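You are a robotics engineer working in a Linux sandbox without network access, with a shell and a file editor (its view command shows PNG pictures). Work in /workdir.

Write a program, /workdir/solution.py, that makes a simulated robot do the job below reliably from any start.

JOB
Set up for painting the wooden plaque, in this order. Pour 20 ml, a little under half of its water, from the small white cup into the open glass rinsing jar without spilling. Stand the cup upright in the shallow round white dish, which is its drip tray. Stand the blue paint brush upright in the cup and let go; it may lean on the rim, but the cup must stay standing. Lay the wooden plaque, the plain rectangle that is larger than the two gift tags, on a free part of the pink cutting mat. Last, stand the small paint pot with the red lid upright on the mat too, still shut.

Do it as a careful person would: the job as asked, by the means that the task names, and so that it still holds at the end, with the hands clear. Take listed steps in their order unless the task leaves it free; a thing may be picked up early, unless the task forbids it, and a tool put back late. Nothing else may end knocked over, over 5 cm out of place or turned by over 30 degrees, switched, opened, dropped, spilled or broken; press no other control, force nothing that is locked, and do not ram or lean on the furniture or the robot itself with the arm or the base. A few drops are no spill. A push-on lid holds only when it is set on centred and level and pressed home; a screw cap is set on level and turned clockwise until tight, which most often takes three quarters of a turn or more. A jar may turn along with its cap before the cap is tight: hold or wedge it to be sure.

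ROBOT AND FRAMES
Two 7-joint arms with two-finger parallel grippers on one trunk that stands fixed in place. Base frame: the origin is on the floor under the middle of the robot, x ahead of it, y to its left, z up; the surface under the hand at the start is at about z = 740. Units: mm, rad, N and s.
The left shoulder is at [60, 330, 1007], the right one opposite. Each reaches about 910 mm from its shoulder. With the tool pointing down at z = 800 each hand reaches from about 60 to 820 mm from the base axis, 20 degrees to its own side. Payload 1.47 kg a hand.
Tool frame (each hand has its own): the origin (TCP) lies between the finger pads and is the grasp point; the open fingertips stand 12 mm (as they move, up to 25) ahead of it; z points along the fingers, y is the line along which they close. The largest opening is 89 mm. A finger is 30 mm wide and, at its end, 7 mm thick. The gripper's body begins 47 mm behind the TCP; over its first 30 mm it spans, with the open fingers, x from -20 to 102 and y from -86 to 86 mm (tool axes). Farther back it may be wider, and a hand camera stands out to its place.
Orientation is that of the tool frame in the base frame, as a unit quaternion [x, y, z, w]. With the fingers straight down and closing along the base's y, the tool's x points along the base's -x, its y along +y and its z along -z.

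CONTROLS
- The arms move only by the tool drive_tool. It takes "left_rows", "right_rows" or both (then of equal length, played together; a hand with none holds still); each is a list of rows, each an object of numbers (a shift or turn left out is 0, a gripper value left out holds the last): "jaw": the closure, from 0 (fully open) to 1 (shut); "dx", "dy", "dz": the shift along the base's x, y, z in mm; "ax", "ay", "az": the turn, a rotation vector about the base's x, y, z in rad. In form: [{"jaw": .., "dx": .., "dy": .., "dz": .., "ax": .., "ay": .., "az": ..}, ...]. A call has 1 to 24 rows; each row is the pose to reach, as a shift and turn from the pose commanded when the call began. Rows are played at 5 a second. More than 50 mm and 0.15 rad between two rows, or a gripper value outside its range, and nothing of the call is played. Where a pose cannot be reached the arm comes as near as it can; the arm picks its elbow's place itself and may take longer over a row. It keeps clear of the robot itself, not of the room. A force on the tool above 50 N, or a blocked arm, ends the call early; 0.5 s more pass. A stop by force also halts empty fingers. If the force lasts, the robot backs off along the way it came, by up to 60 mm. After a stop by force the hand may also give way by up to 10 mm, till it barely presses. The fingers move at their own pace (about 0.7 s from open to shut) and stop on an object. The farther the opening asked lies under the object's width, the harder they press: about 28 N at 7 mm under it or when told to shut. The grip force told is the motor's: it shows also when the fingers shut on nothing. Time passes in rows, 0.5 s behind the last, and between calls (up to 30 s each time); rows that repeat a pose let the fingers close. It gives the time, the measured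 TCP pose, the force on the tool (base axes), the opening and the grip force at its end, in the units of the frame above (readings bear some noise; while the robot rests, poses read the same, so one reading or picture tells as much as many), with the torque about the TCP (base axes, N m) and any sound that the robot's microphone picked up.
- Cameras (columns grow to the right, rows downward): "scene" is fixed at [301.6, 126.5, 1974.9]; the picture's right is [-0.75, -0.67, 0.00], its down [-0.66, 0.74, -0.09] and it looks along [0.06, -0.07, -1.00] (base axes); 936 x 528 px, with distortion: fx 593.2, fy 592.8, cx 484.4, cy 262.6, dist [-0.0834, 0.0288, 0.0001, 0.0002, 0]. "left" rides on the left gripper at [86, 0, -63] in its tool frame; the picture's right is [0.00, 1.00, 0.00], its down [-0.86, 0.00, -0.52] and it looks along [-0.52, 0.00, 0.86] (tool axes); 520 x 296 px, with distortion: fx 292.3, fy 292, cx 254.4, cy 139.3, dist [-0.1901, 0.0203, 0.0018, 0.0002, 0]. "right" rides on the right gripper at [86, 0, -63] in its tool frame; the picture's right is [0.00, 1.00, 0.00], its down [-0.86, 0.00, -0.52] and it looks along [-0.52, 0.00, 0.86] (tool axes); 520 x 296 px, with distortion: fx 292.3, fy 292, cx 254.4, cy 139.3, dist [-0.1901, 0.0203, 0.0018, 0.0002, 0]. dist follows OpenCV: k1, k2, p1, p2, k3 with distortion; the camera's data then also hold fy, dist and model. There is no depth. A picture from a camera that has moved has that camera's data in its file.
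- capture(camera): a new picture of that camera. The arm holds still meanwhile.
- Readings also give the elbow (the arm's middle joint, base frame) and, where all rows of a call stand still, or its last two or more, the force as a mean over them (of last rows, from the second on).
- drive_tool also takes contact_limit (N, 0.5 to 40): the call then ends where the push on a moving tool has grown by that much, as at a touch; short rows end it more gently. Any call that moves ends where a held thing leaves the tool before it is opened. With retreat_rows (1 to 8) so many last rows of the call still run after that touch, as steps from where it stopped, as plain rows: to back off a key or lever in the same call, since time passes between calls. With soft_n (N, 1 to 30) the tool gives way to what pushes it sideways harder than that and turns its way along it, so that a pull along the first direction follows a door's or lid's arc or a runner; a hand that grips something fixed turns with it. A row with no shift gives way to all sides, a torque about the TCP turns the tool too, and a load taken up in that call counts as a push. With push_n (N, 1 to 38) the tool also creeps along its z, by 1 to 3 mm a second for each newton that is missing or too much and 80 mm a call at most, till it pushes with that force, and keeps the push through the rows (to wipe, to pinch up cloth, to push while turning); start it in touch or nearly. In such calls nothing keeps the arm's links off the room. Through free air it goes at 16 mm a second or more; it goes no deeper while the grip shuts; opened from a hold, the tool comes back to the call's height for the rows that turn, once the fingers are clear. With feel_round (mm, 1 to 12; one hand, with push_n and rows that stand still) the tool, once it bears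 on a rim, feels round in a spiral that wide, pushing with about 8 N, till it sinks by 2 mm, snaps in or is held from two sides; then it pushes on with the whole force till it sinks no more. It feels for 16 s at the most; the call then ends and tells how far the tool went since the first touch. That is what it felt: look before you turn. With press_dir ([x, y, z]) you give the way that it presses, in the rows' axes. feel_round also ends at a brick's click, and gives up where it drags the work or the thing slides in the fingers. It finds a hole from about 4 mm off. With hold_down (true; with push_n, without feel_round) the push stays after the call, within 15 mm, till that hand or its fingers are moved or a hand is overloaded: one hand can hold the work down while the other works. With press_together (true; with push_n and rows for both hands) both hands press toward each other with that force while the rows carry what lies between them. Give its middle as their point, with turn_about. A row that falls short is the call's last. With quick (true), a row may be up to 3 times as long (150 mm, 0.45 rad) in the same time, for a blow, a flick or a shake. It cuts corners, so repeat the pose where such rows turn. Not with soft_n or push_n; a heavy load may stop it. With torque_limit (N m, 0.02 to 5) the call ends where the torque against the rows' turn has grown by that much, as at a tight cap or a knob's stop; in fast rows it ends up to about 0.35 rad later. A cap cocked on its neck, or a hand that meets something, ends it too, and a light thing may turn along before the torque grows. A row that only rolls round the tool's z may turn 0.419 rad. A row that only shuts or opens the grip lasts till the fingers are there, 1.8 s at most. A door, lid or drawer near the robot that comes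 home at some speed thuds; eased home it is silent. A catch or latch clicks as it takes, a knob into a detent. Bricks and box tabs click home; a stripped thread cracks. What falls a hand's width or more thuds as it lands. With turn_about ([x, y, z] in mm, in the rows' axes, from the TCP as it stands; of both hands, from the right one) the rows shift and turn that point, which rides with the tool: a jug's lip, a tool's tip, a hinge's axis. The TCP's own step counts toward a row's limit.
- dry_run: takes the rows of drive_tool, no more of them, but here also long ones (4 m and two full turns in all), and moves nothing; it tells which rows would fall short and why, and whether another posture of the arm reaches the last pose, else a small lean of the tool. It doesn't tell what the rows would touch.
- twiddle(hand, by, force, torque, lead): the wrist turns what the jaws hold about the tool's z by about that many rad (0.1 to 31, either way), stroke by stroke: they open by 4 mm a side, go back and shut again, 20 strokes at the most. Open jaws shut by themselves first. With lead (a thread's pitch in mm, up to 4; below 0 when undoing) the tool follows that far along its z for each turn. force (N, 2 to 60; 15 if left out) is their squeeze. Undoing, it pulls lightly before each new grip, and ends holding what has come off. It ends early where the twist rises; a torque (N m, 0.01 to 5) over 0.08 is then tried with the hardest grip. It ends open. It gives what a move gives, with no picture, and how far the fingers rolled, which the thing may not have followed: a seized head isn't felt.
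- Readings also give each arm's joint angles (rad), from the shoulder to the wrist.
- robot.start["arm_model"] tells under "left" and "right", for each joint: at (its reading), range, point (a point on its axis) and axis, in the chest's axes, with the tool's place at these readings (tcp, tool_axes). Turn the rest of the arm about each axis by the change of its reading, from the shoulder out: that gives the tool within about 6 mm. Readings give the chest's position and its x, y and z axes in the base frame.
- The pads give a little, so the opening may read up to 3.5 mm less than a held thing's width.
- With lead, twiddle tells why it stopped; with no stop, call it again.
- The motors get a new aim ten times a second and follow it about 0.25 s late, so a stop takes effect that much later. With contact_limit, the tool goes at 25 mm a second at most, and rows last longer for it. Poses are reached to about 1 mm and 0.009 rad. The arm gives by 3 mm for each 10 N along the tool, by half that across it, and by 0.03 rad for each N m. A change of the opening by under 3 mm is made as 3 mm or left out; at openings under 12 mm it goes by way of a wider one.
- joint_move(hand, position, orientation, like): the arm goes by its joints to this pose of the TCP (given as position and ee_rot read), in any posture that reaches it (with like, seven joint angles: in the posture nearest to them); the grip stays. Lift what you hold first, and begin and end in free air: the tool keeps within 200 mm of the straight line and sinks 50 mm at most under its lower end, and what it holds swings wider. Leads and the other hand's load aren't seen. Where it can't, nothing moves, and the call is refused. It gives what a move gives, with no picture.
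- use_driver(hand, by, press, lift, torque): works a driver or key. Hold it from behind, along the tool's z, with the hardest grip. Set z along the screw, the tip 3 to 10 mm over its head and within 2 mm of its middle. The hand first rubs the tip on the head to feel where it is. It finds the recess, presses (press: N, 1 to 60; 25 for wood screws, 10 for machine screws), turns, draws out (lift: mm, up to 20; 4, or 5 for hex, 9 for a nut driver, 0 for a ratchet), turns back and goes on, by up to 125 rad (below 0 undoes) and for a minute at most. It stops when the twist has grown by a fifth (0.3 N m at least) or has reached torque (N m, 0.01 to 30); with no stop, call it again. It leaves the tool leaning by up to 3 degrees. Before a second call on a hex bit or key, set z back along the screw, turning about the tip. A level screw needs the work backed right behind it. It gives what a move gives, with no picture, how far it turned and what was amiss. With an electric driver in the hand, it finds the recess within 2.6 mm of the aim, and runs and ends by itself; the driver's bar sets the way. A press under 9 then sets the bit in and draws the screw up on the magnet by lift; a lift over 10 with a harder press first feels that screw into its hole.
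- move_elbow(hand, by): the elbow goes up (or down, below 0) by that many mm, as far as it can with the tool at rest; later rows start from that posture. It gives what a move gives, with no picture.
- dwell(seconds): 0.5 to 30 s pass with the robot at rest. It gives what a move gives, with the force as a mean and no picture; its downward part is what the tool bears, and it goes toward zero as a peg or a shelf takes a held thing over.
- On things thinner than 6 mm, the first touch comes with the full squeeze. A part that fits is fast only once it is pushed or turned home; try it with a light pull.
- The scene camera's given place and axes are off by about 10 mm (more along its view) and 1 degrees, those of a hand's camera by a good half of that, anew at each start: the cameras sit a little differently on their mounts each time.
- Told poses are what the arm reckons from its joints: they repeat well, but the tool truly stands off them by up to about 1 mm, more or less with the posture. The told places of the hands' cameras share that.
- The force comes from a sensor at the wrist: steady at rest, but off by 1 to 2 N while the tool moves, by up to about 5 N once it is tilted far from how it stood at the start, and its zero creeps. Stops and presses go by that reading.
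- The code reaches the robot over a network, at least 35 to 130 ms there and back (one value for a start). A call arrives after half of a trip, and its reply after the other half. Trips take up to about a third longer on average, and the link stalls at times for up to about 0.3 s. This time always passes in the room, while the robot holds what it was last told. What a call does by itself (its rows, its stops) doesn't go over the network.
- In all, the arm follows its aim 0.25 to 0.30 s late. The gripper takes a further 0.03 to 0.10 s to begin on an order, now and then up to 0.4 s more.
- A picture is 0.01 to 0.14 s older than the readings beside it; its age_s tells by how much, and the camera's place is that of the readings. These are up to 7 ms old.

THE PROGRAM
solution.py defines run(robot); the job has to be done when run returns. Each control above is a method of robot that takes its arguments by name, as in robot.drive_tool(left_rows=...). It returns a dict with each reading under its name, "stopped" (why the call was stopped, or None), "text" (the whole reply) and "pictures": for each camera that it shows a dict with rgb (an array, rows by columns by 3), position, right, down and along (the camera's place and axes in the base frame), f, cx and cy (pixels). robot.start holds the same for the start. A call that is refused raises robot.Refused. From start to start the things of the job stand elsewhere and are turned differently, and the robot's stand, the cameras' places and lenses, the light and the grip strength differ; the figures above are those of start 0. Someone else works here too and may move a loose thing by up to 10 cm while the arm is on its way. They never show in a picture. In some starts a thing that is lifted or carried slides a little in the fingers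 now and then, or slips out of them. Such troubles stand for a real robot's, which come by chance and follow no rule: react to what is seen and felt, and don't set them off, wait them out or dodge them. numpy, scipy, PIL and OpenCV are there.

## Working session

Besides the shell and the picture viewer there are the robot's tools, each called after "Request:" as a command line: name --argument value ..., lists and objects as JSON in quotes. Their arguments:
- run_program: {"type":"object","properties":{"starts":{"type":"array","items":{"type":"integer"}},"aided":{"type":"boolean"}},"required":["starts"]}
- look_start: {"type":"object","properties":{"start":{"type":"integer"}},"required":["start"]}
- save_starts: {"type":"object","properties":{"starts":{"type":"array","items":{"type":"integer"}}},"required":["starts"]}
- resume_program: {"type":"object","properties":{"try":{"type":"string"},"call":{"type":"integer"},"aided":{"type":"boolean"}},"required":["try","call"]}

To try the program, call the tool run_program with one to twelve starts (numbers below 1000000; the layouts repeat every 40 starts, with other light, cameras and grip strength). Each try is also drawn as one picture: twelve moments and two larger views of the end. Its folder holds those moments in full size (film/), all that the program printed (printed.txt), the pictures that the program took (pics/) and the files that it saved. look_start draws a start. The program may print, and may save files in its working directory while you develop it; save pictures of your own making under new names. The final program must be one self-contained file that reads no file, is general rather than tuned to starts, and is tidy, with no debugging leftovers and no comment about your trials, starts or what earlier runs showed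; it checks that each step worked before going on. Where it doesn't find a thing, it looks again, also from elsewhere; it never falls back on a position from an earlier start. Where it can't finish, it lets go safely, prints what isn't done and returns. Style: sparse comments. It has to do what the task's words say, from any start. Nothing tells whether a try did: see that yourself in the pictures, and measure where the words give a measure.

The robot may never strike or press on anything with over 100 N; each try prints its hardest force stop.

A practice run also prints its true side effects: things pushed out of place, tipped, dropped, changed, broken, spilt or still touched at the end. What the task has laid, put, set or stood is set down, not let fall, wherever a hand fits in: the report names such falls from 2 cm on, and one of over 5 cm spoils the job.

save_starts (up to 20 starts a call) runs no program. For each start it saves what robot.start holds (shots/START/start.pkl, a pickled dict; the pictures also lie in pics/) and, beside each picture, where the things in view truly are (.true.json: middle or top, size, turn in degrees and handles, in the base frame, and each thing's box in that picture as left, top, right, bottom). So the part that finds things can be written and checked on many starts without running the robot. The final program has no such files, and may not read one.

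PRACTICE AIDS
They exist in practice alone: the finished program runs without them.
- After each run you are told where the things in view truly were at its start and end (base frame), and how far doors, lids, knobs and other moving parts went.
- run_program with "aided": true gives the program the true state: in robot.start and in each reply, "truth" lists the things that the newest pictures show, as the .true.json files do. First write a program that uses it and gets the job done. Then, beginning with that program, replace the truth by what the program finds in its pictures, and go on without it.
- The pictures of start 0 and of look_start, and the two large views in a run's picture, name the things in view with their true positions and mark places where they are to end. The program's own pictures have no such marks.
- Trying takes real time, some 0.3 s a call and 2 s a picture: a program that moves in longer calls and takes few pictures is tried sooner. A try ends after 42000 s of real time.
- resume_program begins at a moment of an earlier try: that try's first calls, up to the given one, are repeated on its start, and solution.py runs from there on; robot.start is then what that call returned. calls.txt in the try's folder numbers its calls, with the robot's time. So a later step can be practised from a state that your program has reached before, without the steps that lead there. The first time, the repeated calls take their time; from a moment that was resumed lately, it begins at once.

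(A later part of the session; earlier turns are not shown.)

```bash
cd /workdir/dev; wc -l p*.py; cat p1_vision.py
```

```text
  449 p1_vision.py
   99 p2_measure.py
  226 p3_motion.py
  493 p4_old.py
  581 p4_task.py
   10 prof.py
 1858 total
"""Set up for painting: pour, stand the cup in the dish, brush in the cup, plaque and pot on the mat."""
from collections import namedtuple
from itertools import islice, product

import cv2
import numpy as np
from scipy import ndimage, optimize
from scipy.spatial.transform import Rotation

rad = np.radians
UP = np.array([0.0, 0.0, 1.0])

# Sizes in mm.
TABLE = 740.0
WORK_AREA = (110.0, 860.0, -680.0, 720.0)
Round = namedtuple("Round", "radius height")
ROUND = {"cup": Round(20.0, 60.0), "jar": Round(36.0, 85.0), "dish": Round(55.0, 24.0), "pot": Round(26.5, 42.0)}
CUP_BORE, CUP_DEPTH, JAR_MOUTH, DISH_FLOOR, MAT_TOP = 18.5, 56.5, 30.6, 8.0, 2.0
PLAQUE = (100.0, 65.0, 6.0)
BRUSH_LENGTH, BRUSH_AXIS, BRISTLES, BRUSH_HEAD = 184.0, 4.5, 21.5, 48.0

NAMES = ("cup", "jar", "dish", "brush", "plaque", "pot")
Sighting = namedtuple("Sighting", "at angle score")
SURE = {"cup": 0.7, "jar": 0.6, "dish": 0.65, "brush": 0.7, "plaque": 0.72, "pot": 0.7}

# Survey views: table point (y toward the hand's own side), distance, yaw and lean in degrees.
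SURVEY = ((340, 370, 400, 20, 31), (340, 60, 400, 0, 31), (430, 140, 340, 90, 31), (400, 200, 330, 165, 5),
          (400, 300, 330, 50, 0), (640, 230, 380, 20, 5))
CLOSE, FAR = 230.0, 370.0
CRUISE, FREE_AIR = 870.0, 1010.0

FULL_OPENING, WRIST, REACH = 89.0, 270.0, 695.0
WIDTH = {"cup": 40.0, "brush": 9.0, "plaque": 65.0, "pot": 53.0}
OPENING = {"cup": 75.0, "brush": 34.0, "plaque": 82.0, "pot": 80.0}
HOVER = {"cup": 80.0, "brush": 70.0, "plaque": 90.0, "pot": 80.0}
CUP_LEAN, BRUSH_SLANT = rad(40), rad(18)

LIP_BEYOND, POUR_ROWS = 10.0, 8
AMOUNT, SHORTFALL, ML_PER_MM, HELD_BACK = 20.0, 2.5, 1.1, 3.5


def wrapped(angle):
    return (angle + np.pi) % (2 * np.pi) - np.pi


def heading(angle):
    angle = np.asarray(angle, float)
    return np.stack([np.cos(angle), np.sin(angle), 0 * angle], -1)


def circle(count):
    return heading(np.arange(count) * 2 * np.pi / count)


def box(xs, ys, zs):
    return np.array([[x, y, z] for x in xs for y in ys for z in zs], float)


def tip_ahead(opening):
    """How far the fingertips stand ahead of the TCP."""
    return np.sqrt(55.0 ** 2 - (opening / 2 - 8.9) ** 2) - 30.0


def mean_of_known(values, axis=0):
    known = np.isfinite(values)
    count = known.sum(axis)
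    return np.where(count > 0, np.where(known, values, 0).sum(axis) / np.maximum(count, 1), np.nan)


# ---------------------------------------------------------------- pictures

class View:
    """A picture with its camera model and colour features; hidden pixels read as NaN."""

    def __init__(self, picture, mount=np.zeros(6)):
        self.rgb = picture["rgb"].astype(np.float32)
        self.told = (np.array(picture["position"], float),
                     np.array([picture["right"], picture["down"], picture["along"]], float).T)
        self.f = np.array([picture["f"], picture.get("fy", picture["f"])])
        self.c = np.array([picture["cx"], picture["cy"]])
        self.dist = np.array(picture.get("dist", np.zeros(5)), float)
        self.size = np.array(self.rgb.shape[1::-1])
        self.correct(mount)
        corners = np.array([[0, 0], [1, 0], [0, 1], [1, 1]]) * self.size
        self.widest = (self.unbend(corners) ** 2).sum(1).max()
        r, g, b = np.log(self.rgb + 12).transpose(2, 0, 1)
        wood = b[(b - r < -0.4) & (b < g)]
        self.maps = {"light": np.log(self.rgb.sum(2) + 36), "white": b - np.median(wood if wood.size else b),
                     "pale": b - r, "red": r - g, "pink": b - g, "grain": np.log(self.rgb[..., 1:].sum(2) + 24)}

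    def correct(self, mount):
        p, R = self.told
        self.p, self.R = p + R @ mount[:3], R @ Rotation.from_rotvec(mount[3:]).as_matrix()

    def bend(self, n):
        x, y = n[..., 0], n[..., 1]
        k1, k2, p1, p2, k3 = self.dist
        r = x * x + y * y
        g = 1 + r * (k1 + r * (k2 + r * k3))
        return np.stack([x * g + 2 * p1 * x * y + p2 * (r + 2 * x * x),
                         y * g + p1 * (r + 2 * y * y) + 2 * p2 * x * y], -1)

    def unbend(self, pixels):
        want = (pixels - self.c) / self.f
        n = want.copy()
        for _ in range(25):
            n = np.clip(n + want - self.bend(n), -1.5, 1.5)
        return n

    def flatten(self, points):
        q = (points - self.p) @ self.R
        return q[..., :2] / np.maximum(q[..., 2:], 1e-3)

    def project(self, points):
        n = self.flatten(points)
        inside = (n * n).sum(-1, keepdims=True) <= self.widest
        return np.where(inside, self.bend(np.clip(n, -2, 2)) * self.f + self.c, -99.0)

    def sample(self, points, name):
        pixels = self.project(points).astype(np.float32)
        rows = pixels.reshape(-1, pixels.shape[-2], 2)
        return cv2.remap(self.maps[name], rows, None, cv2.INTER_LINEAR, borderValue=np.nan).reshape(points.shape[:-1])

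    def hide(self, points):
        """Blank out the convex hull of the points."""
        hull = cv2.convexHull(np.clip(self.flatten(points), -1.3, 1.3).astype(np.float32))[:, 0]
        outline = np.concatenate([np.linspace(a, b, 8) for a, b in zip(hull, np.roll(hull, -1, 0))])
        mask = np.zeros(self.rgb.shape[:2], np.uint8)
        cv2.fillPoly(mask, [np.round(self.bend(outline) * self.f + self.c).astype(np.int32)], 1)
        for plane in self.maps.values():
            plane[mask > 0] = np.nan

    def hide_fingers(self, p, R, opening, margin=1.5):
        tip, inner = tip_ahead(opening) + margin, opening / 2 - margin
        for side in (-1, 1):
            for half, thick, zs in ((16, 7, (tip, -45)), (16, 16, (tip - 20, -45)), (16, 36, (tip - 45, -45))):
                ys = side * np.array([inner, inner + thick + 2 * margin])
                self.hide(p + box((-half - margin, half + margin), ys, zs) @ R.T)

    def grain_size(self, point):
        """Millimetres that one pixel covers at the point."""
        return np.linalg.norm(point - self.p) / self.f[0]


def plane_grid(area, z, step):
    x, y = np.meshgrid(np.arange(area[0], area[1], step), np.arange(area[2], area[3], step), indexing="ij")
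    return np.stack([x, y, np.full_like(x, z)], -1)


class Plan:
    """The part of a level plane that a view sees, as a top view."""

    def __init__(self, view, z, finest=1.0):
        coarse = plane_grid(WORK_AREA, z, 10.0)
        steep = view.p[2] - z > 0.45 * np.linalg.norm(coarse - view.p, axis=-1)
        seen = coarse[np.isfinite(view.sample(coarse, "light")) & steep]
        self.empty = len(seen) < 12
        if not self.empty:
            low, high = seen.min(0) - 10, seen.max(0) + 10
            self.step = max(finest, 0.9 * (view.p[2] - z) / view.f[0])
            self.view = view
            self.points = plane_grid((low[0], high[0], low[1], high[1]), z, self.step)

    def __getitem__(self, name):
        return self.view.sample(self.points, name)

    def shifted(self, plane, offset):
        """For each cell, the value that lies the offset away from it."""
        move = np.array([[1, 0, offset[1] / self.step], [0, 1, offset[0] / self.step]])
        return cv2.warpAffine(plane, move, plane.shape[::-1], flags=cv2.INTER_LINEAR | cv2.WARP_INVERSE_MAP,
                              borderValue=np.nan)

    def peaks(self, score, least, count=3):
        score = np.nan_to_num(score, nan=-9.0)
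        tops = np.argwhere((score == ndimage.maximum_filter(score, int(30 / self.step))) & (score > least))
        return sorted(map(tuple, tops), key=lambda cell: -score[cell])[:count]


# ---------------------------------------------------------------- camera mount

def table_texture(view, points):
    plane = view.sample(points, "grain")
    known = np.isfinite(plane) & (plane > np.log(90))
    plane, weight = np.where(known, plane, 0), known.astype(np.float32)
    fine, broad = (cv2.GaussianBlur(plane, (0, 0), s) / (cv2.GaussianBlur(weight, (0, 0), s) + 1e-6) for s in (0.8, 5))
    return np.where(known, np.clip(fine - broad, -0.12, 0.12), 0).astype(np.float32), known


def match_patches(views, reach, half=18, step=1.25):
    """Pairs of table points that show the same patch in two views, weighted by direction."""
    points = plane_grid(WORK_AREA, TABLE, step)
    textures = [table_texture(view, points) for view in views]
    wide, found = half + reach, []
    for a, (first, known_a) in enumerate(textures):
        for b, (second, known_b) in enumerate(textures[:a]):
            both = cv2.erode((known_a & known_b).astype(np.uint8), np.ones((2 * half + 9,) * 2), borderValue=0)
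            for i, j in np.argwhere(both[wide:-wide:16, wide:-wide:16]) * 16 + wide:
                fit = cv2.matchTemplate(second[i - wide:i + wide + 1, j - wide:j + wide + 1],
                                        first[i - half:i + half + 1, j - half:j + half + 1], cv2.TM_CCOEFF_NORMED)
                k, l = np.unravel_index(fit.argmax(), fit.shape)
                if fit[k, l] < 0.7 or min(k, l) == 0 or max(k, l) == 2 * reach:
                    continue
                n = fit[k - 1:k + 2, l - 1:l + 2].astype(float)
                mixed = (n[2, 2] + n[0, 0] - n[0, 2] - n[2, 0]) / 4
                curve = -np.array([[n[2, 1] + n[0, 1] - 2 * n[1, 1], mixed], [mixed, n[1, 2] + n[1, 0] - 2 * n[1, 1]]])
                sharp, axes = np.linalg.eigh(curve)
                if sharp[0] > 1e-3:
                    fine = np.linalg.solve(curve, [(n[2, 1] - n[0, 1]) / 2, (n[1, 2] - n[1, 0]) / 2]).clip(-1, 1)
                    shift = np.r_[fine + [k - reach, l - reach], 0] * step
                    weight = (axes * np.sqrt(np.minimum(sharp / 0.15, 1))).T
                    found.append((a, b, points[i, j], points[i, j] + shift, weight))
    return found


def calibrate(views):
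    """The mount correction that makes one camera's views agree on the table, or None."""
    mount = np.zeros(6)

    def cameras(index):
        return np.array([v.p for v in views])[index], np.array([v.R for v in views])[index]

    def on_table(index, rays):
        p, R = cameras(index)
        d = np.einsum("nij,nj->ni", R, rays)
        return (p + d * ((TABLE - p[:, 2]) / d[:, 2])[:, None])[:, :2]

    def misfit(guess):
        for view in views:
            view.correct(guess)
        gaps = np.einsum("nij,nj->ni", weights, on_table(a, rays_a) - on_table(b, rays_b))
        return np.r_[gaps.ravel(), guess[:3] / 10, guess[3:] / 0.02]

    for reach in (22, 4):
        found = match_patches(views, reach)
        if len(found) < 60:
            return None
        a, b, points_a, points_b, weights = map(np.array, zip(*found))
        rays_a, rays_b = (np.einsum("ni,nij->nj", points - cameras(index)[0], cameras(index)[1])
                          for index, points in ((a, points_a), (b, points_b)))
        for scale in (3.0, 0.7):
            mount = optimize.least_squares(misfit, mount, loss="cauchy", f_scale=scale,
                                           x_scale=[1, 1, 1, 0.003, 0.003, 0.003]).x
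        spread = np.median(np.abs(misfit(mount)))
    return mount if spread < 0.7 else None


# ---------------------------------------------------------------- finding things

def ring_cues(name, blur):
    """What holds all round a rim: (feature, radius that reads higher, radius that reads lower, by how much)."""
    r = ROUND[name].radius
    return {"cup": [("white", r - 0.7, r - 2.2 - 1.5 * blur, 0.2), ("white", r - 0.7, None, 0.1),
                    ("pale", 10.0, None, -0.3)],
            "jar": [("light", JAR_MOUTH + side * (1.5 + 1.8 * blur), JAR_MOUTH, 0.2) for side in (-1, 1)],
            "dish": [("white", r - 2 - blur, r + 2 + blur, 0.3), ("pale", r - 15, None, -0.3)],
            "pot": [("red", r - 2 - blur, None, 0.7), ("red", r - 2 - blur, r + 12, 0.25)]}[name]


def edge_offsets(profiles, offsets, width, ridge=False):
    """Where each profile falls most steeply, or has its darkest line, and how strongly."""
    step = offsets[1] - offsets[0]
    slope = ndimage.gaussian_filter1d(profiles, width / step, axis=-1, order=1, mode="nearest", truncate=2.5)
    slope *= width / step
    response = np.nan_to_num(np.gradient(slope, axis=-1) * width / step if ridge else -slope, nan=-9.0)
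    best = np.clip(response.argmax(-1), 1, len(offsets) - 2)
    before, top, after = (np.take_along_axis(response, best[..., None] + k, -1)[..., 0] for k in (-1, 0, 1))
    good = (top >= before) & (top >= after) & (np.minimum(before, after) > -1)
    fine = np.clip((after - before) / np.maximum(2 * (2 * top - before - after), 1e-9), -1, 1)
    return offsets[best] + fine * step, np.where(good, top, 0.0)


def fit_rim(view, name, centre):
    """Refine the centre of a level rim; gives it with the share of the rim that fits."""
    feature, radius, sign = {"cup": ("white", CUP_BORE, -1), "jar": ("light", JAR_MOUTH, 1),
                             "dish": ("white", ROUND["dish"].radius, 1), "pot": ("red", ROUND["pot"].radius, 1)}[name]
    blur, spokes = view.grain_size(centre), circle(90)
    away = (centre - view.p) / (view.p[2] - centre[2])
    if name == "pot":
        spokes = spokes[spokes @ away > -0.04]
    for reach in (3 + 2 * blur, 1 + 2 * blur):
        offsets = np.linspace(-reach, reach, 41)
        profiles = sign * view.sample(centre + spokes[:, None] * (radius + offsets)[:, None], feature)
        found, strength = edge_offsets(profiles, offsets, max(0.8 * blur, 0.5), name == "jar")
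        good = strength > 0.025
        if good.sum() < 15:
            return centre, 0.0
        fit = optimize.least_squares(lambda d: np.r_[spokes[good, :2] @ d[:2] + d[2] - found[good], d[2]],
                                     np.zeros(3), loss="cauchy", f_scale=0.5 * blur)
        centre = centre + np.r_[fit.x[:2], 0]
    #DEV fit_rim.last = radius + fit.x[2]
    return centre, (np.abs(fit.fun[:-1]) < 0.4 + 0.6 * blur).sum() / len(spokes)


def find_round(view, name, base):
    """Sightings of an upright round thing, by the middle of its top."""
    plan = Plan(view, base + ROUND[name].height)
    if plan.empty:
        return []
    cues = [(plan[feature], *rest) for feature, *rest in ring_cues(name, plan.step)]
    votes = []
    for spoke in circle(28):
        each = [(plan.shifted(plane, spoke * high) - plan.shifted(plane, spoke * low)) / size if low else
                (plan.shifted(plane, spoke * high) - size) / 0.1 for plane, high, low, size in cues]
        votes.append(np.clip(np.min(each, 0), -0.3, 1))
    votes = np.array(votes)
    score = np.nansum(votes, 0) / np.maximum(np.isfinite(votes).sum(0), 22)
    sightings = []
    for cell in plan.peaks(score, 0.3):
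        centre, share = fit_rim(view, name, plan.points[cell])
        if share > 0.3 and np.linalg.norm(centre - plan.points[cell]) < 8:
            sightings.append(Sighting(centre, 0.0, (score[cell] + share) / 2))
    return sightings


def off_wood(view, points):
    """How far the colour is toward the pink of the mat or the green of the card on it."""
    return np.clip(2 * view.sample(points, "pink"), 0, 0.4) + np.clip(-4 * view.sample(points, "red"), 0, 0.3)


def plaque_outline(angle, count):
    """Points along the plaque's four sides, from its middle, with their outward normals."""
    along, across = heading(angle), heading(angle + np.pi / 2)
    spread = np.linspace(-0.42, 0.42, count)[:, None]
    sides = [(s * n, s * n * depth / 2 + spread * length * t)
             for n, t, depth, length in ((along, across, PLAQUE[0], PLAQUE[1]), (across, along, PLAQUE[1], PLAQUE[0]))
             for s in (-1, 1)]
    return np.array([points for _, points in sides]), np.array([np.tile(n, (count, 1)) for n, _ in sides])


def fit_plaque(view, centre, angle):
    blur = view.grain_size(centre)
    for reach in (9.0, 4.0, 1.5 + 2 * blur):
        points, normals = plaque_outline(angle, 16)
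        offsets = np.linspace(-reach, reach, 41)
        lines = centre + points[:, :, None] + normals[:, :, None] * offsets[:, None]
        found, strength = edge_offsets(view.sample(lines, "white") - 2 * off_wood(view, lines), offsets, max(blur, 0.7))
        good = strength > 0.02
        if good.sum() < 16:
            return Sighting(centre, angle, 0.0)
        terms = np.concatenate([normals[..., :2], np.cross(points, normals)[..., 2:] / 50], -1)
        step = optimize.least_squares(lambda d: np.r_[terms[good] @ d - found[good], 0.05 * d], np.zeros(3),
                                      loss="cauchy", f_scale=1.0).x
        centre, angle = centre + np.r_[step[:2], 0], angle + step[2] / 50
    shares = (good & (np.abs(terms @ step - found) < 1.5 + blur)).mean(1)
    return Sighting(centre, angle, (shares.mean() + shares.min()) / 2)


def find_plaque(view, base):
    """Sightings of the plaque lying flat, by the middle of its top and the heading of its long side."""
    plan = Plan(view, base + PLAQUE[2], 2.0)
    if plan.empty:
        return []
    grain, pale, red = (cv2.GaussianBlur(plan[name], (3, 3), 0.7) for name in ("grain", "pale", "red"))
    plane = grain - cv2.GaussianBlur(off_wood(view, plan.points), (3, 3), 0.7)
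    wooden = np.where(np.isfinite(pale), (pale > -0.8) & (pale < -0.1) & (red > -0.05) & (red < 0.3), 0.6)
    inside = cv2.blur(wooden.astype(np.float32), (int(50 / plan.step) | 1,) * 2)
    angles, scores = rad(np.arange(0, 180, 6)), []
    for angle in angles:
        points, normals = plaque_outline(angle, 4)
        sides = []
        for side, normal in zip(points, normals[:, 0]):
            edge = np.clip((plan.shifted(plane, -4 * normal) - plan.shifted(plane, 4 * normal)) / 0.12, -1, 1)
            edge = np.nan_to_num(edge, nan=0.2)
            sides.append(np.mean([np.nan_to_num(plan.shifted(edge, point)) for point in side], 0))
        scores.append((np.mean(sides, 0) + np.min(sides, 0)) / 2)
    scores = np.array(scores)
    score = scores.max(0) * inside
    fits = [(fit_plaque(view, plan.points[cell], angles[scores[:, cell[0], cell[1]].argmax()]), score[cell])
            for cell in plan.peaks(score, 0.3)]
    return [fit._replace(score=(fit.score + coarse) / 2) for fit, coarse in fits if fit.score > 0.3]


def find_brush(view):
    """Sightings of the lying brush, by its middle and the heading of its bristles."""
    plan = Plan(view, TABLE + BRUSH_AXIS)
    if plan.empty:
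        return []
    red = plan["red"]
    known = np.isfinite(red)
    teal = np.where(known, -red, -1).astype(np.float32)
    span = cv2.getStructuringElement(cv2.MORPH_ELLIPSE, (int(18 / plan.step) | 1,) * 2)
    thin = teal - cv2.morphologyEx(teal, cv2.MORPH_OPEN, span)
    mask = known & (thin > 0.12) & (teal > 0.02) & (plan["pale"] > -0.1)
    labels, _ = ndimage.label(mask, np.ones((3, 3)))
    sightings = []
    for label in np.argsort(-np.bincount(labels.ravel())[1:])[:4] + 1:
        points = plan.points[labels == label]
        if len(points) * plan.step ** 2 > 150:
            centre = points.mean(0)
            axis = np.linalg.svd(points - centre, full_matrices=False)[2][0]
            if np.ptp(points @ axis) > 50:
                sightings.append(fit_brush(view, centre, np.arctan2(axis[1], axis[0])))
    return [s for s in sightings if s.score > 0.3]


def fit_brush(view, centre, angle):
    blur = view.grain_size(centre)
    run, across = np.arange(-170.0, 170.0, 0.5), np.linspace(-9, 9, 37)
    for _ in range(2):
        axis, side = heading(angle), heading(angle + np.pi / 2)
        teal = -view.sample(centre + run[::4, None, None] * axis + across[:, None] * side, "red")
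        weight = np.clip(np.nan_to_num(teal, nan=0) - np.nan_to_num(teal, nan=9).max(1, keepdims=True) * 0.3, 0, None)
        good = np.isfinite(teal).all(1) & (np.nan_to_num(teal).max(1) > 0.04) & (np.abs(run[::4]) < 90)
        if good.sum() < 15:
            return Sighting(centre, angle, 0.0)
        middles = (weight[good] * across).sum(1) / weight[good].sum(1)
        line = optimize.least_squares(lambda d: d[0] + d[1] * run[::4][good] / 50 - middles, np.zeros(2),
                                      loss="cauchy", f_scale=0.5).x
        centre, angle = centre + line[0] * side, angle + line[1] / 50
    best = Sighting(centre, angle, 0.0)
    for turn in (angle, angle + np.pi):
        ferrule, score = brush_marks(view, centre, heading(turn), run)
        if score > best.score:
            best = Sighting(centre + (ferrule[1] + BRISTLES - BRUSH_LENGTH / 2) * heading(turn), turn, score)
    return best


def brush_marks(view, origin, axis, run):
    """Where along a line the brush's ferrule begins and ends, and how much the line looks like the brush."""
    line, blur = origin + run[:, None] * axis, view.grain_size(origin)
    red, pale, white = (view.sample(line, name) for name in ("red", "pale", "white"))
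    teal = np.clip(-(red + 0.05) / 0.1, -1, 1)
    metal = np.clip(np.minimum((pale + 0.35) / 0.15, (red + 0.15) / 0.1), -1, 1)
    brown = np.clip(np.minimum(red - 0.12, -white - 0.15) / 0.1, -1, 1)

    def over(values, start, end):
        sums = np.r_[0, np.cumsum(np.nan_to_num(values))]
        first, last = (np.clip(np.arange(len(run)) + int(2 * d), 0, len(run)) for d in (start, end))
        return (sums[last] - sums[first]) / (2 * (end - start))

    joint, tail = BRISTLES - BRUSH_HEAD, BRISTLES - BRUSH_LENGTH
    score = (2 * over(teal, tail + 20, joint) + 2 * over(metal, joint + 1, -1) + 2 * over(brown, 1, 15)
             - over(np.clip(teal, 0, 1), tail - 20, tail - 3)) / 6
    ends = run[score.argmax()] + np.array([joint, 0.0])
    for k, profile in enumerate((-red, white)):
        near = np.abs(run - ends[k]) < 8
        if near.sum() > 16:
            edge, strength = edge_offsets(profile[near], run[near], max(blur, 0.8))
            ends[k] = edge if strength > 0.04 else ends[k]
    return ends, score.max()


def find(view, name, base=TABLE):
    """Sightings of a thing that rests at the given height, the best first."""
    if name == "brush":
        sightings = find_brush(view)
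    else:
        sightings = find_plaque(view, base) if name == "plaque" else find_round(view, name, base)
    return sorted(sightings, key=lambda s: -s.score)
```

```bash
cd /workdir/dev; cat p2_measure.py p3_motion.py
```

```text
# ---------------------------------------------------------------- measuring

def water_depth(view, rim, axis, spokes):
    """How far below the rim the cup's wall turns cool in colour, where the water begins; None if unclear."""
    depths = np.arange(5.0, CUP_DEPTH - 3, 0.25)
    wall = rim + spokes[:, None] * CUP_BORE - depths[:, None] * axis
    sight = view.p - wall
    opening = wall + sight * (depths / (sight @ axis))[..., None]
    pale = np.where(np.linalg.norm(opening - rim, axis=-1) < CUP_BORE - 1, view.sample(wall, "pale"), np.nan)
    warmth = np.r_[0, -np.cumsum(np.nan_to_num(mean_of_known(np.diff(pale))))]
    depth, strength = edge_offsets(warmth, depths, 0.8)
    return float(depth) if strength > 0.012 else None


def fit_held_rim(view, R, rim, pitch):
    """The held cup's rim, searched for round a guess: its middle, the pitch of its axis in the tool, and the fit."""
    def frame(pitch):
        return R @ Rotation.from_rotvec([0, -pitch, 0]).as_matrix() @ np.diag([1.0, -1, -1])

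    guesses = rim + box(np.arange(-7, 7.1, 1), np.arange(-3, 3.1, 1), np.arange(-30, 9, 1.5)) @ frame(pitch).T
    spokes = circle(48) @ frame(pitch).T
    bright, dim = (view.sample(guesses[:, None] + spokes * r, "white") for r in (CUP_BORE + 0.8, CUP_BORE - 1.2))
    rim = guesses[np.nansum(np.clip(np.minimum(bright - dim, bright) / 0.3, -1, 1), 1).argmax()]
    for reach in (2.5, 1.5):
        spokes, offsets = circle(120) @ frame(pitch).T, np.linspace(-reach, reach, 41)
        found, strength = edge_offsets(-view.sample(rim + spokes[:, None] * (CUP_BORE + offsets)[:, None], "white"),
                                       offsets, 0.35)
        good = strength > 0.02
        if good.sum() < 30:
            return rim, pitch, 0.0
        rays = rim + spokes[good] * (CUP_BORE + found[good])[:, None] - view.p

        def misfit(x):
            axis = frame(x[3])[:, 2]
            hits = view.p + rays * ((x[:3] - view.p) @ axis / (rays @ axis))[:, None]
            return np.r_[np.linalg.norm(hits - x[:3], axis=1) - CUP_BORE, x[3] - pitch]

        fit = optimize.least_squares(misfit, np.r_[rim, pitch], loss="cauchy", f_scale=0.1, x_scale=[1, 1, 1, 0.02])
        rim, pitch = fit.x[:3], fit.x[3]
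    return rim, pitch, (np.abs(fit.fun) < 0.3).sum() / len(spokes)


def brush_in_fingers(view, pose, pinch, pitch, span):
    """The held brush, which may have slid or swivelled about the pinch: its tip and pitch in the tool frame."""
    def way(pitch):
        return np.stack([np.sin(pitch), 0 * pitch, np.cos(pitch)], -1)

    ends, score = brush_marks(view, pose.point(pinch), pose.R @ way(pitch), np.arange(-20.0, 130.0, 0.5))
    if score < 0.45:
        return None
    if span is not None:
        eye = pose.local(view.p) - pinch
        rays = ends[:, None] * way(pitch) - eye
        pitches = pitch + rad(np.arange(-25, 25, 0.1))
        hits = np.cross(eye, rays)[:, 1] / np.cross(way(pitches)[:, None], rays)[..., 1]
        best = np.abs(hits[:, 1] - hits[:, 0] - span).argmin()
        ends, pitch = hits[best], pitches[best]
    return pinch + (ends[1] + BRISTLES) * way(pitch), pitch, ends[1] - ends[0]


def tilt_to_leave(depth):
    """The tilt that empties the cup down to a depth below the rim; a little is held back at the lip."""
    x = np.linspace(-1, 1, 201)
    tilts = rad(np.arange(10, 85, 0.25))
    water = np.clip(CUP_DEPTH - np.tan(tilts)[:, None] * (x + 1) * CUP_BORE, 0, None)
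    depths = CUP_DEPTH - np.average(water, 1, np.sqrt(1 - x * x))
    return np.interp(depth + HELD_BACK, depths, tilts)


def standing_brush(views, rim):
    """The axis of a brush that leans in the cup, as points from its foot up, and how well the views show it."""
    run = np.linspace(0, BRUSH_LENGTH, 24)[:, None]
    lines = np.array([rim - CUP_DEPTH * UP - way * foot + run * (way * np.sin(tilt) + UP * np.cos(tilt))
                      for way in circle(120) for foot in (12, 17) for tilt in rad(np.arange(20, 36, 1.5))])
    scores = [mean_of_known(np.clip(-view.sample(lines[:, 9:21], "red") / 0.15, -1, 1), 1) for view in views]
    score = np.nan_to_num(np.min(scores, 0), nan=-1)
    return lines[score.argmax()], score.max()


def bare_mat(view, points):
    red, pink = view.sample(points, "red"), view.sample(points, "pink")
    return (red > 0.33) & (pink > 0.15) & (pink > 0.35 * red)


def free_spots(views, outline, angles):
    """Places on the bare mat for an outline, as (middle, angle, margin all round)."""
    step, area = 2.0, (WORK_AREA[0], WORK_AREA[1] + 200, *WORK_AREA[2:])
    points = plane_grid(area, TABLE + MAT_TOP, step)
    bare = ndimage.binary_closing(np.any([bare_mat(view, points) for view in views], 0), iterations=2)
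    room = ndimage.distance_transform_edt(bare) * step
    cells = np.argwhere(room[::2, ::2] > np.linalg.norm(outline, axis=1).min()) * 2
    spots = []
    for angle in angles:
        turned = Rotation.from_rotvec(UP * angle).apply(outline)[:, :2] / step
        margins = ndimage.map_coordinates(room, (cells[:, None] + turned).transpose(2, 0, 1), order=1).min(1)
        spots += [(points[i, j], angle, margin) for (i, j), margin in zip(cells, margins) if margin > 4]
    return spots


# ---------------------------------------------------------------- moving

class Snag(Exception):
    """Something that keeps a step from going on."""


class OutOfReach(Snag):
    pass


class Moved(Snag):
    pass


class Slipped(Snag):
    def __init__(self, name, place):
        super().__init__(f"the {name} slipped out of the fingers")
        self.name, self.place = name, place


class Pose(namedtuple("Pose", "p yaw lean")):
    """A TCP pose. The camera is on the hand's front; a positive lean points the fingers to the front."""

    @property
    def R(self):
        return (Rotation.from_rotvec(UP * self.yaw).as_matrix() @ np.diag([-1.0, 1, -1])
                @ Rotation.from_rotvec([0, self.lean, 0]).as_matrix())

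    @property
    def front(self):
        return -heading(self.yaw)

    def point(self, local):
        return self.p + np.asarray(local) @ self.R.T

    def local(self, point):
        return (point - self.p) @ self.R

    def shifted(self, by):
        return self._replace(p=self.p + by)

    def aside(self, by):
        return self.shifted(by * self.R[:, 1])

    def at_height(self, z):
        return self.shifted(UP * (z - self.p[2]))


def holding(local, point, yaw, lean):
    """The pose that brings a point of the tool frame to a point of the room."""
    pose = Pose(np.zeros(3), yaw, lean)
    return pose.shifted(point - pose.point(local))


def between(start, goal, step, turn, pivot=np.zeros(3)):
    """Evenly spaced poses up to the goal, along which the pivot goes straight."""
    a, b = (np.r_[pose.point(pivot), pose.yaw, pose.lean] for pose in (start, goal))
    angle = np.hypot(*(b - a)[3:])
    count = int(max((np.linalg.norm((b - a)[:3]) + angle * np.linalg.norm(pivot)) / step, angle / turn)) + 1
    return [holding(pivot, q[:3], *q[3:]) for q in np.linspace(a, b, count + 1)[1:]]


def hand_shape(opening):
    """Points over the fingers, the gripper, its camera and the wrist, in the tool frame."""
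    tip, half = tip_ahead(opening), opening / 2
    parts = [box((-15, 0, 15), (side * half, side * (half + thick)), [tip - back])
             for side in (-1, 1) for thick, back in ((7, 0), (11, 20), (22, 40), (36, 55))]
    parts.append(box((-20, 20), np.linspace(-1, 1, 7) * max(60, half + 42), (-47, -77)))
    parts.append(box((60, 102), (-45, 0, 45), (-47, -85)))
    parts += [circle(12) * 52 + UP * z for z in (-90, -130, -170, -210, -250)]
    return np.concatenate(parts)


def body(name, at, angle):
    """Points over a thing that stands or lies as sighted."""
    if name in ROUND:
        radius, height = ROUND[name]
        return np.concatenate([at + circle(12) * radius - down * UP for down in (0, height)])
    if name == "plaque":
        corners = box(np.linspace(-0.5, 0.5, 4), (-0.5, 0.5), (-1, 0)) * PLAQUE
    else:
        corners = box(np.linspace(-0.5, 0.5, 9) * BRUSH_LENGTH, (-5, 5), (-4, 4))
    return at + Rotation.from_rotvec(UP * angle).apply(corners)


def clearance(points, posts):
    """The least gap between points and upright cylinders, given as rows of x, y, top and radius."""
    beside = np.linalg.norm(points[:, None, :2] - posts[:, :2], axis=-1) - posts[:, 3]
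    return np.maximum(beside, points[:, None, 2] - posts[:, 2]).min()


Load = namedtuple("Load", "name shape width source")


class Hand:
    def __init__(self, robot, side):
        start = robot.start
        self.robot, self.side, self.sign = robot, side, 1 if side == "left" else -1
        self.pose, self.load, self.mount = Pose(np.zeros(3), 0.0, 0.0), None, None
        self.read(start)
        camera = View(start["pictures"][side])
        self.eye, self.gaze = (camera.p - self.pose.p) @ self.R, camera.R[:, 2] @ self.R
        self.shoulder = start["chest position"] + np.dot(start["arm_model"][side]["point"][0], start["chest axes"])
        self.rest = Pose(self.shoulder + [230, self.sign * 250, 50], self.sign * rad(110), 0.0)
        self.ready = Pose(self.shoulder + [340, self.sign * -60, 40], self.sign * rad(75), 0.0)

    def read(self, reply):
        self.R = Rotation.from_quat(reply[self.side + "_ee_rot"]).as_matrix()
        turn = np.arctan2(-self.R[0, 1], self.R[1, 1]) - self.pose.yaw
        self.pose = Pose(np.array(reply[self.side + "_position"], float), self.pose.yaw + wrapped(turn),
                         np.arctan2(self.R[2, 0], -self.R[2, 2]))
        self.opening = reply[self.side + "_width"]

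    def rows(self, poses):
        rows, turn = [], np.zeros(3)
        for pose in poses:
            short = Rotation.from_matrix(pose.R @ self.R.T).as_rotvec()
            lap = 2 * np.pi * short / max(np.linalg.norm(short), 1e-9)
            turn = min((short + k * lap for k in (-1, 0, 1)), key=lambda v: np.linalg.norm(v - turn))
            rows.append(dict(zip(("dx", "dy", "dz", "ax", "ay", "az"), np.r_[pose.p - self.pose.p, turn].tolist())))
        return {self.side + "_rows": rows}

    def can_follow(self, poses):
        path = [pose for a, b in zip([self.pose, *poses], poses) for pose in between(a, b, 400, 0.9)]
        try:
            return "would fall short" not in self.robot.dry_run(**self.rows(path))["text"]
        except self.robot.Refused:
            return False

    def follow(self, path, touch=None):
        """Play the poses. With a touch force, tells whether a touch ended them."""
        options = {"contact_limit": touch} if touch else {}
        for first in range(0, len(path), 24):
            part = path[first:first + 24]
            reply = self.robot.drive_tool(**self.rows(part), **options)
            self.read(reply)
            if self.load and not self.grips(self.load.width):
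                load, self.load = self.load, None
                raise Slipped(load.name, self.pose.point(load.shape.mean(0)))
            if reply["stopped"]:
                if touch:
                    return True
                raise Snag(f"the {self.side} arm was stopped: {reply['stopped']}")
            if np.abs(self.pose.point(np.eye(3) * 100) - part[-1].point(np.eye(3) * 100)).max() > 7:
                raise Snag(f"the {self.side} arm fell short")
        return False

    def move(self, *goals, step=None, touch=None, pivot=np.zeros(3)):
        gentle = self.load and self.load.name == "cup"
        step, turn = step or (20 if gentle else 30 if self.load else 44), 0.08 if gentle else 0.125
        path = [pose for a, b in zip([self.pose, *goals], goals) for pose in between(a, b, step, turn, pivot)]
        return self.follow(path, touch)

    def feel_down(self, pose):
        """Down to about a pose, gently at the last; gives how far above it the touch came, or None."""
        self.move(pose.at_height(self.pose.p[2]))
        if self.move(pose.shifted(8 * UP), step=10, touch=4) or self.move(pose.shifted(-6 * UP), step=2.5, touch=3):
            return self.pose.p[2] - pose.p[2]
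        return None

    def open_to(self, opening):
        jaw = float(np.clip(1 - opening / FULL_OPENING, 0, 1))
        self.read(self.robot.drive_tool(**{self.side + "_rows": [{"jaw": jaw}]}))

    def grips(self, width):
        return width - 5.5 < self.opening < width + 4

    def fold(self, pose):
        """Through free air to a pose, into a posture with the elbow high and the joints mid-range."""
        bearing = self.bearing(pose.p)
        like = np.array([-self.sign * bearing, 0, 0, 2.0, 0, 1.4, self.sign * (pose.yaw - bearing) - np.pi])
        reply = self.robot.joint_move(hand=self.side, position=pose.p.tolist(), like=like.tolist(),
                                      orientation=Rotation.from_matrix(pose.R).as_quat().tolist())
        self.pose = pose
        self.read(reply)

    def straighten(self):
        """Take out any sideways tilt that a stop has left."""
        self.read(self.robot.dwell(seconds=0.5))
        turn = Rotation.from_matrix(self.pose.R @ self.R.T).as_rotvec()
        count = int(np.linalg.norm(turn) / 0.1 + 0.85)
        if count:
            rows = [dict(zip(("ax", "ay", "az"), row.tolist())) for row in np.linspace(0, turn, count + 1)[1:]]
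            self.read(self.robot.drive_tool(**{self.side + "_rows": rows}))

    def bearing(self, place):
        return np.arctan2(place[1] - self.shoulder[1], place[0] - self.shoulder[0])

    def view(self, masked=True):
        picture = self.robot.capture(camera=self.side)["pictures"][self.side]
        view = View(picture) if self.mount is None else View(picture, self.mount)
        if masked:
            view.hide_fingers(self.pose.p, self.R, self.opening, 9 if self.mount is None else 1.5)
            if self.load:
                view.hide(self.pose.point(self.load.shape))
        return view

    def looking(self, target, distance, yaw, lean):
        return holding(self.eye + self.gaze * distance, target, yaw, lean)

    def shape(self, opening=None):
        shape = hand_shape(opening or self.opening)
        return np.concatenate([shape, self.load.shape]) if self.load else shape

    def stretch(self, pose):
        return np.linalg.norm(pose.point([0, 0, -WRIST]) - self.shoulder)

    def room(self, poses, shape, posts):
        """The least gap that the poses leave to the posts; none if they overstretch the arm."""
        if max(map(self.stretch, poses)) > REACH:
            return 0.0
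        return min(clearance(pose.point(shape), posts) for pose in poses)

    def strain(self, pose):
        """How awkward a pose is: stretched or cramped, near an end of the wrist's range, or far from the present."""
        twist = self.sign * (pose.yaw - self.bearing(pose.p))
        return (max(abs(self.stretch(pose) - 460) - 170, 0) / 3 + 15 * max(abs(twist - np.pi) - 2.3, 0)
                + 2 * abs(twist - 1.6) + 3 * abs(pose.yaw - self.pose.yaw))

    def yaws(self, place, phase=0.0, period=rad(15)):
        """The yaws of a period that the wrist may manage at a place."""
        middle = self.bearing(place) + self.sign * np.pi
        yaws = phase + period * np.arange(-60, 61)
        return yaws[np.abs(yaws - middle) < np.pi + 0.3]
```

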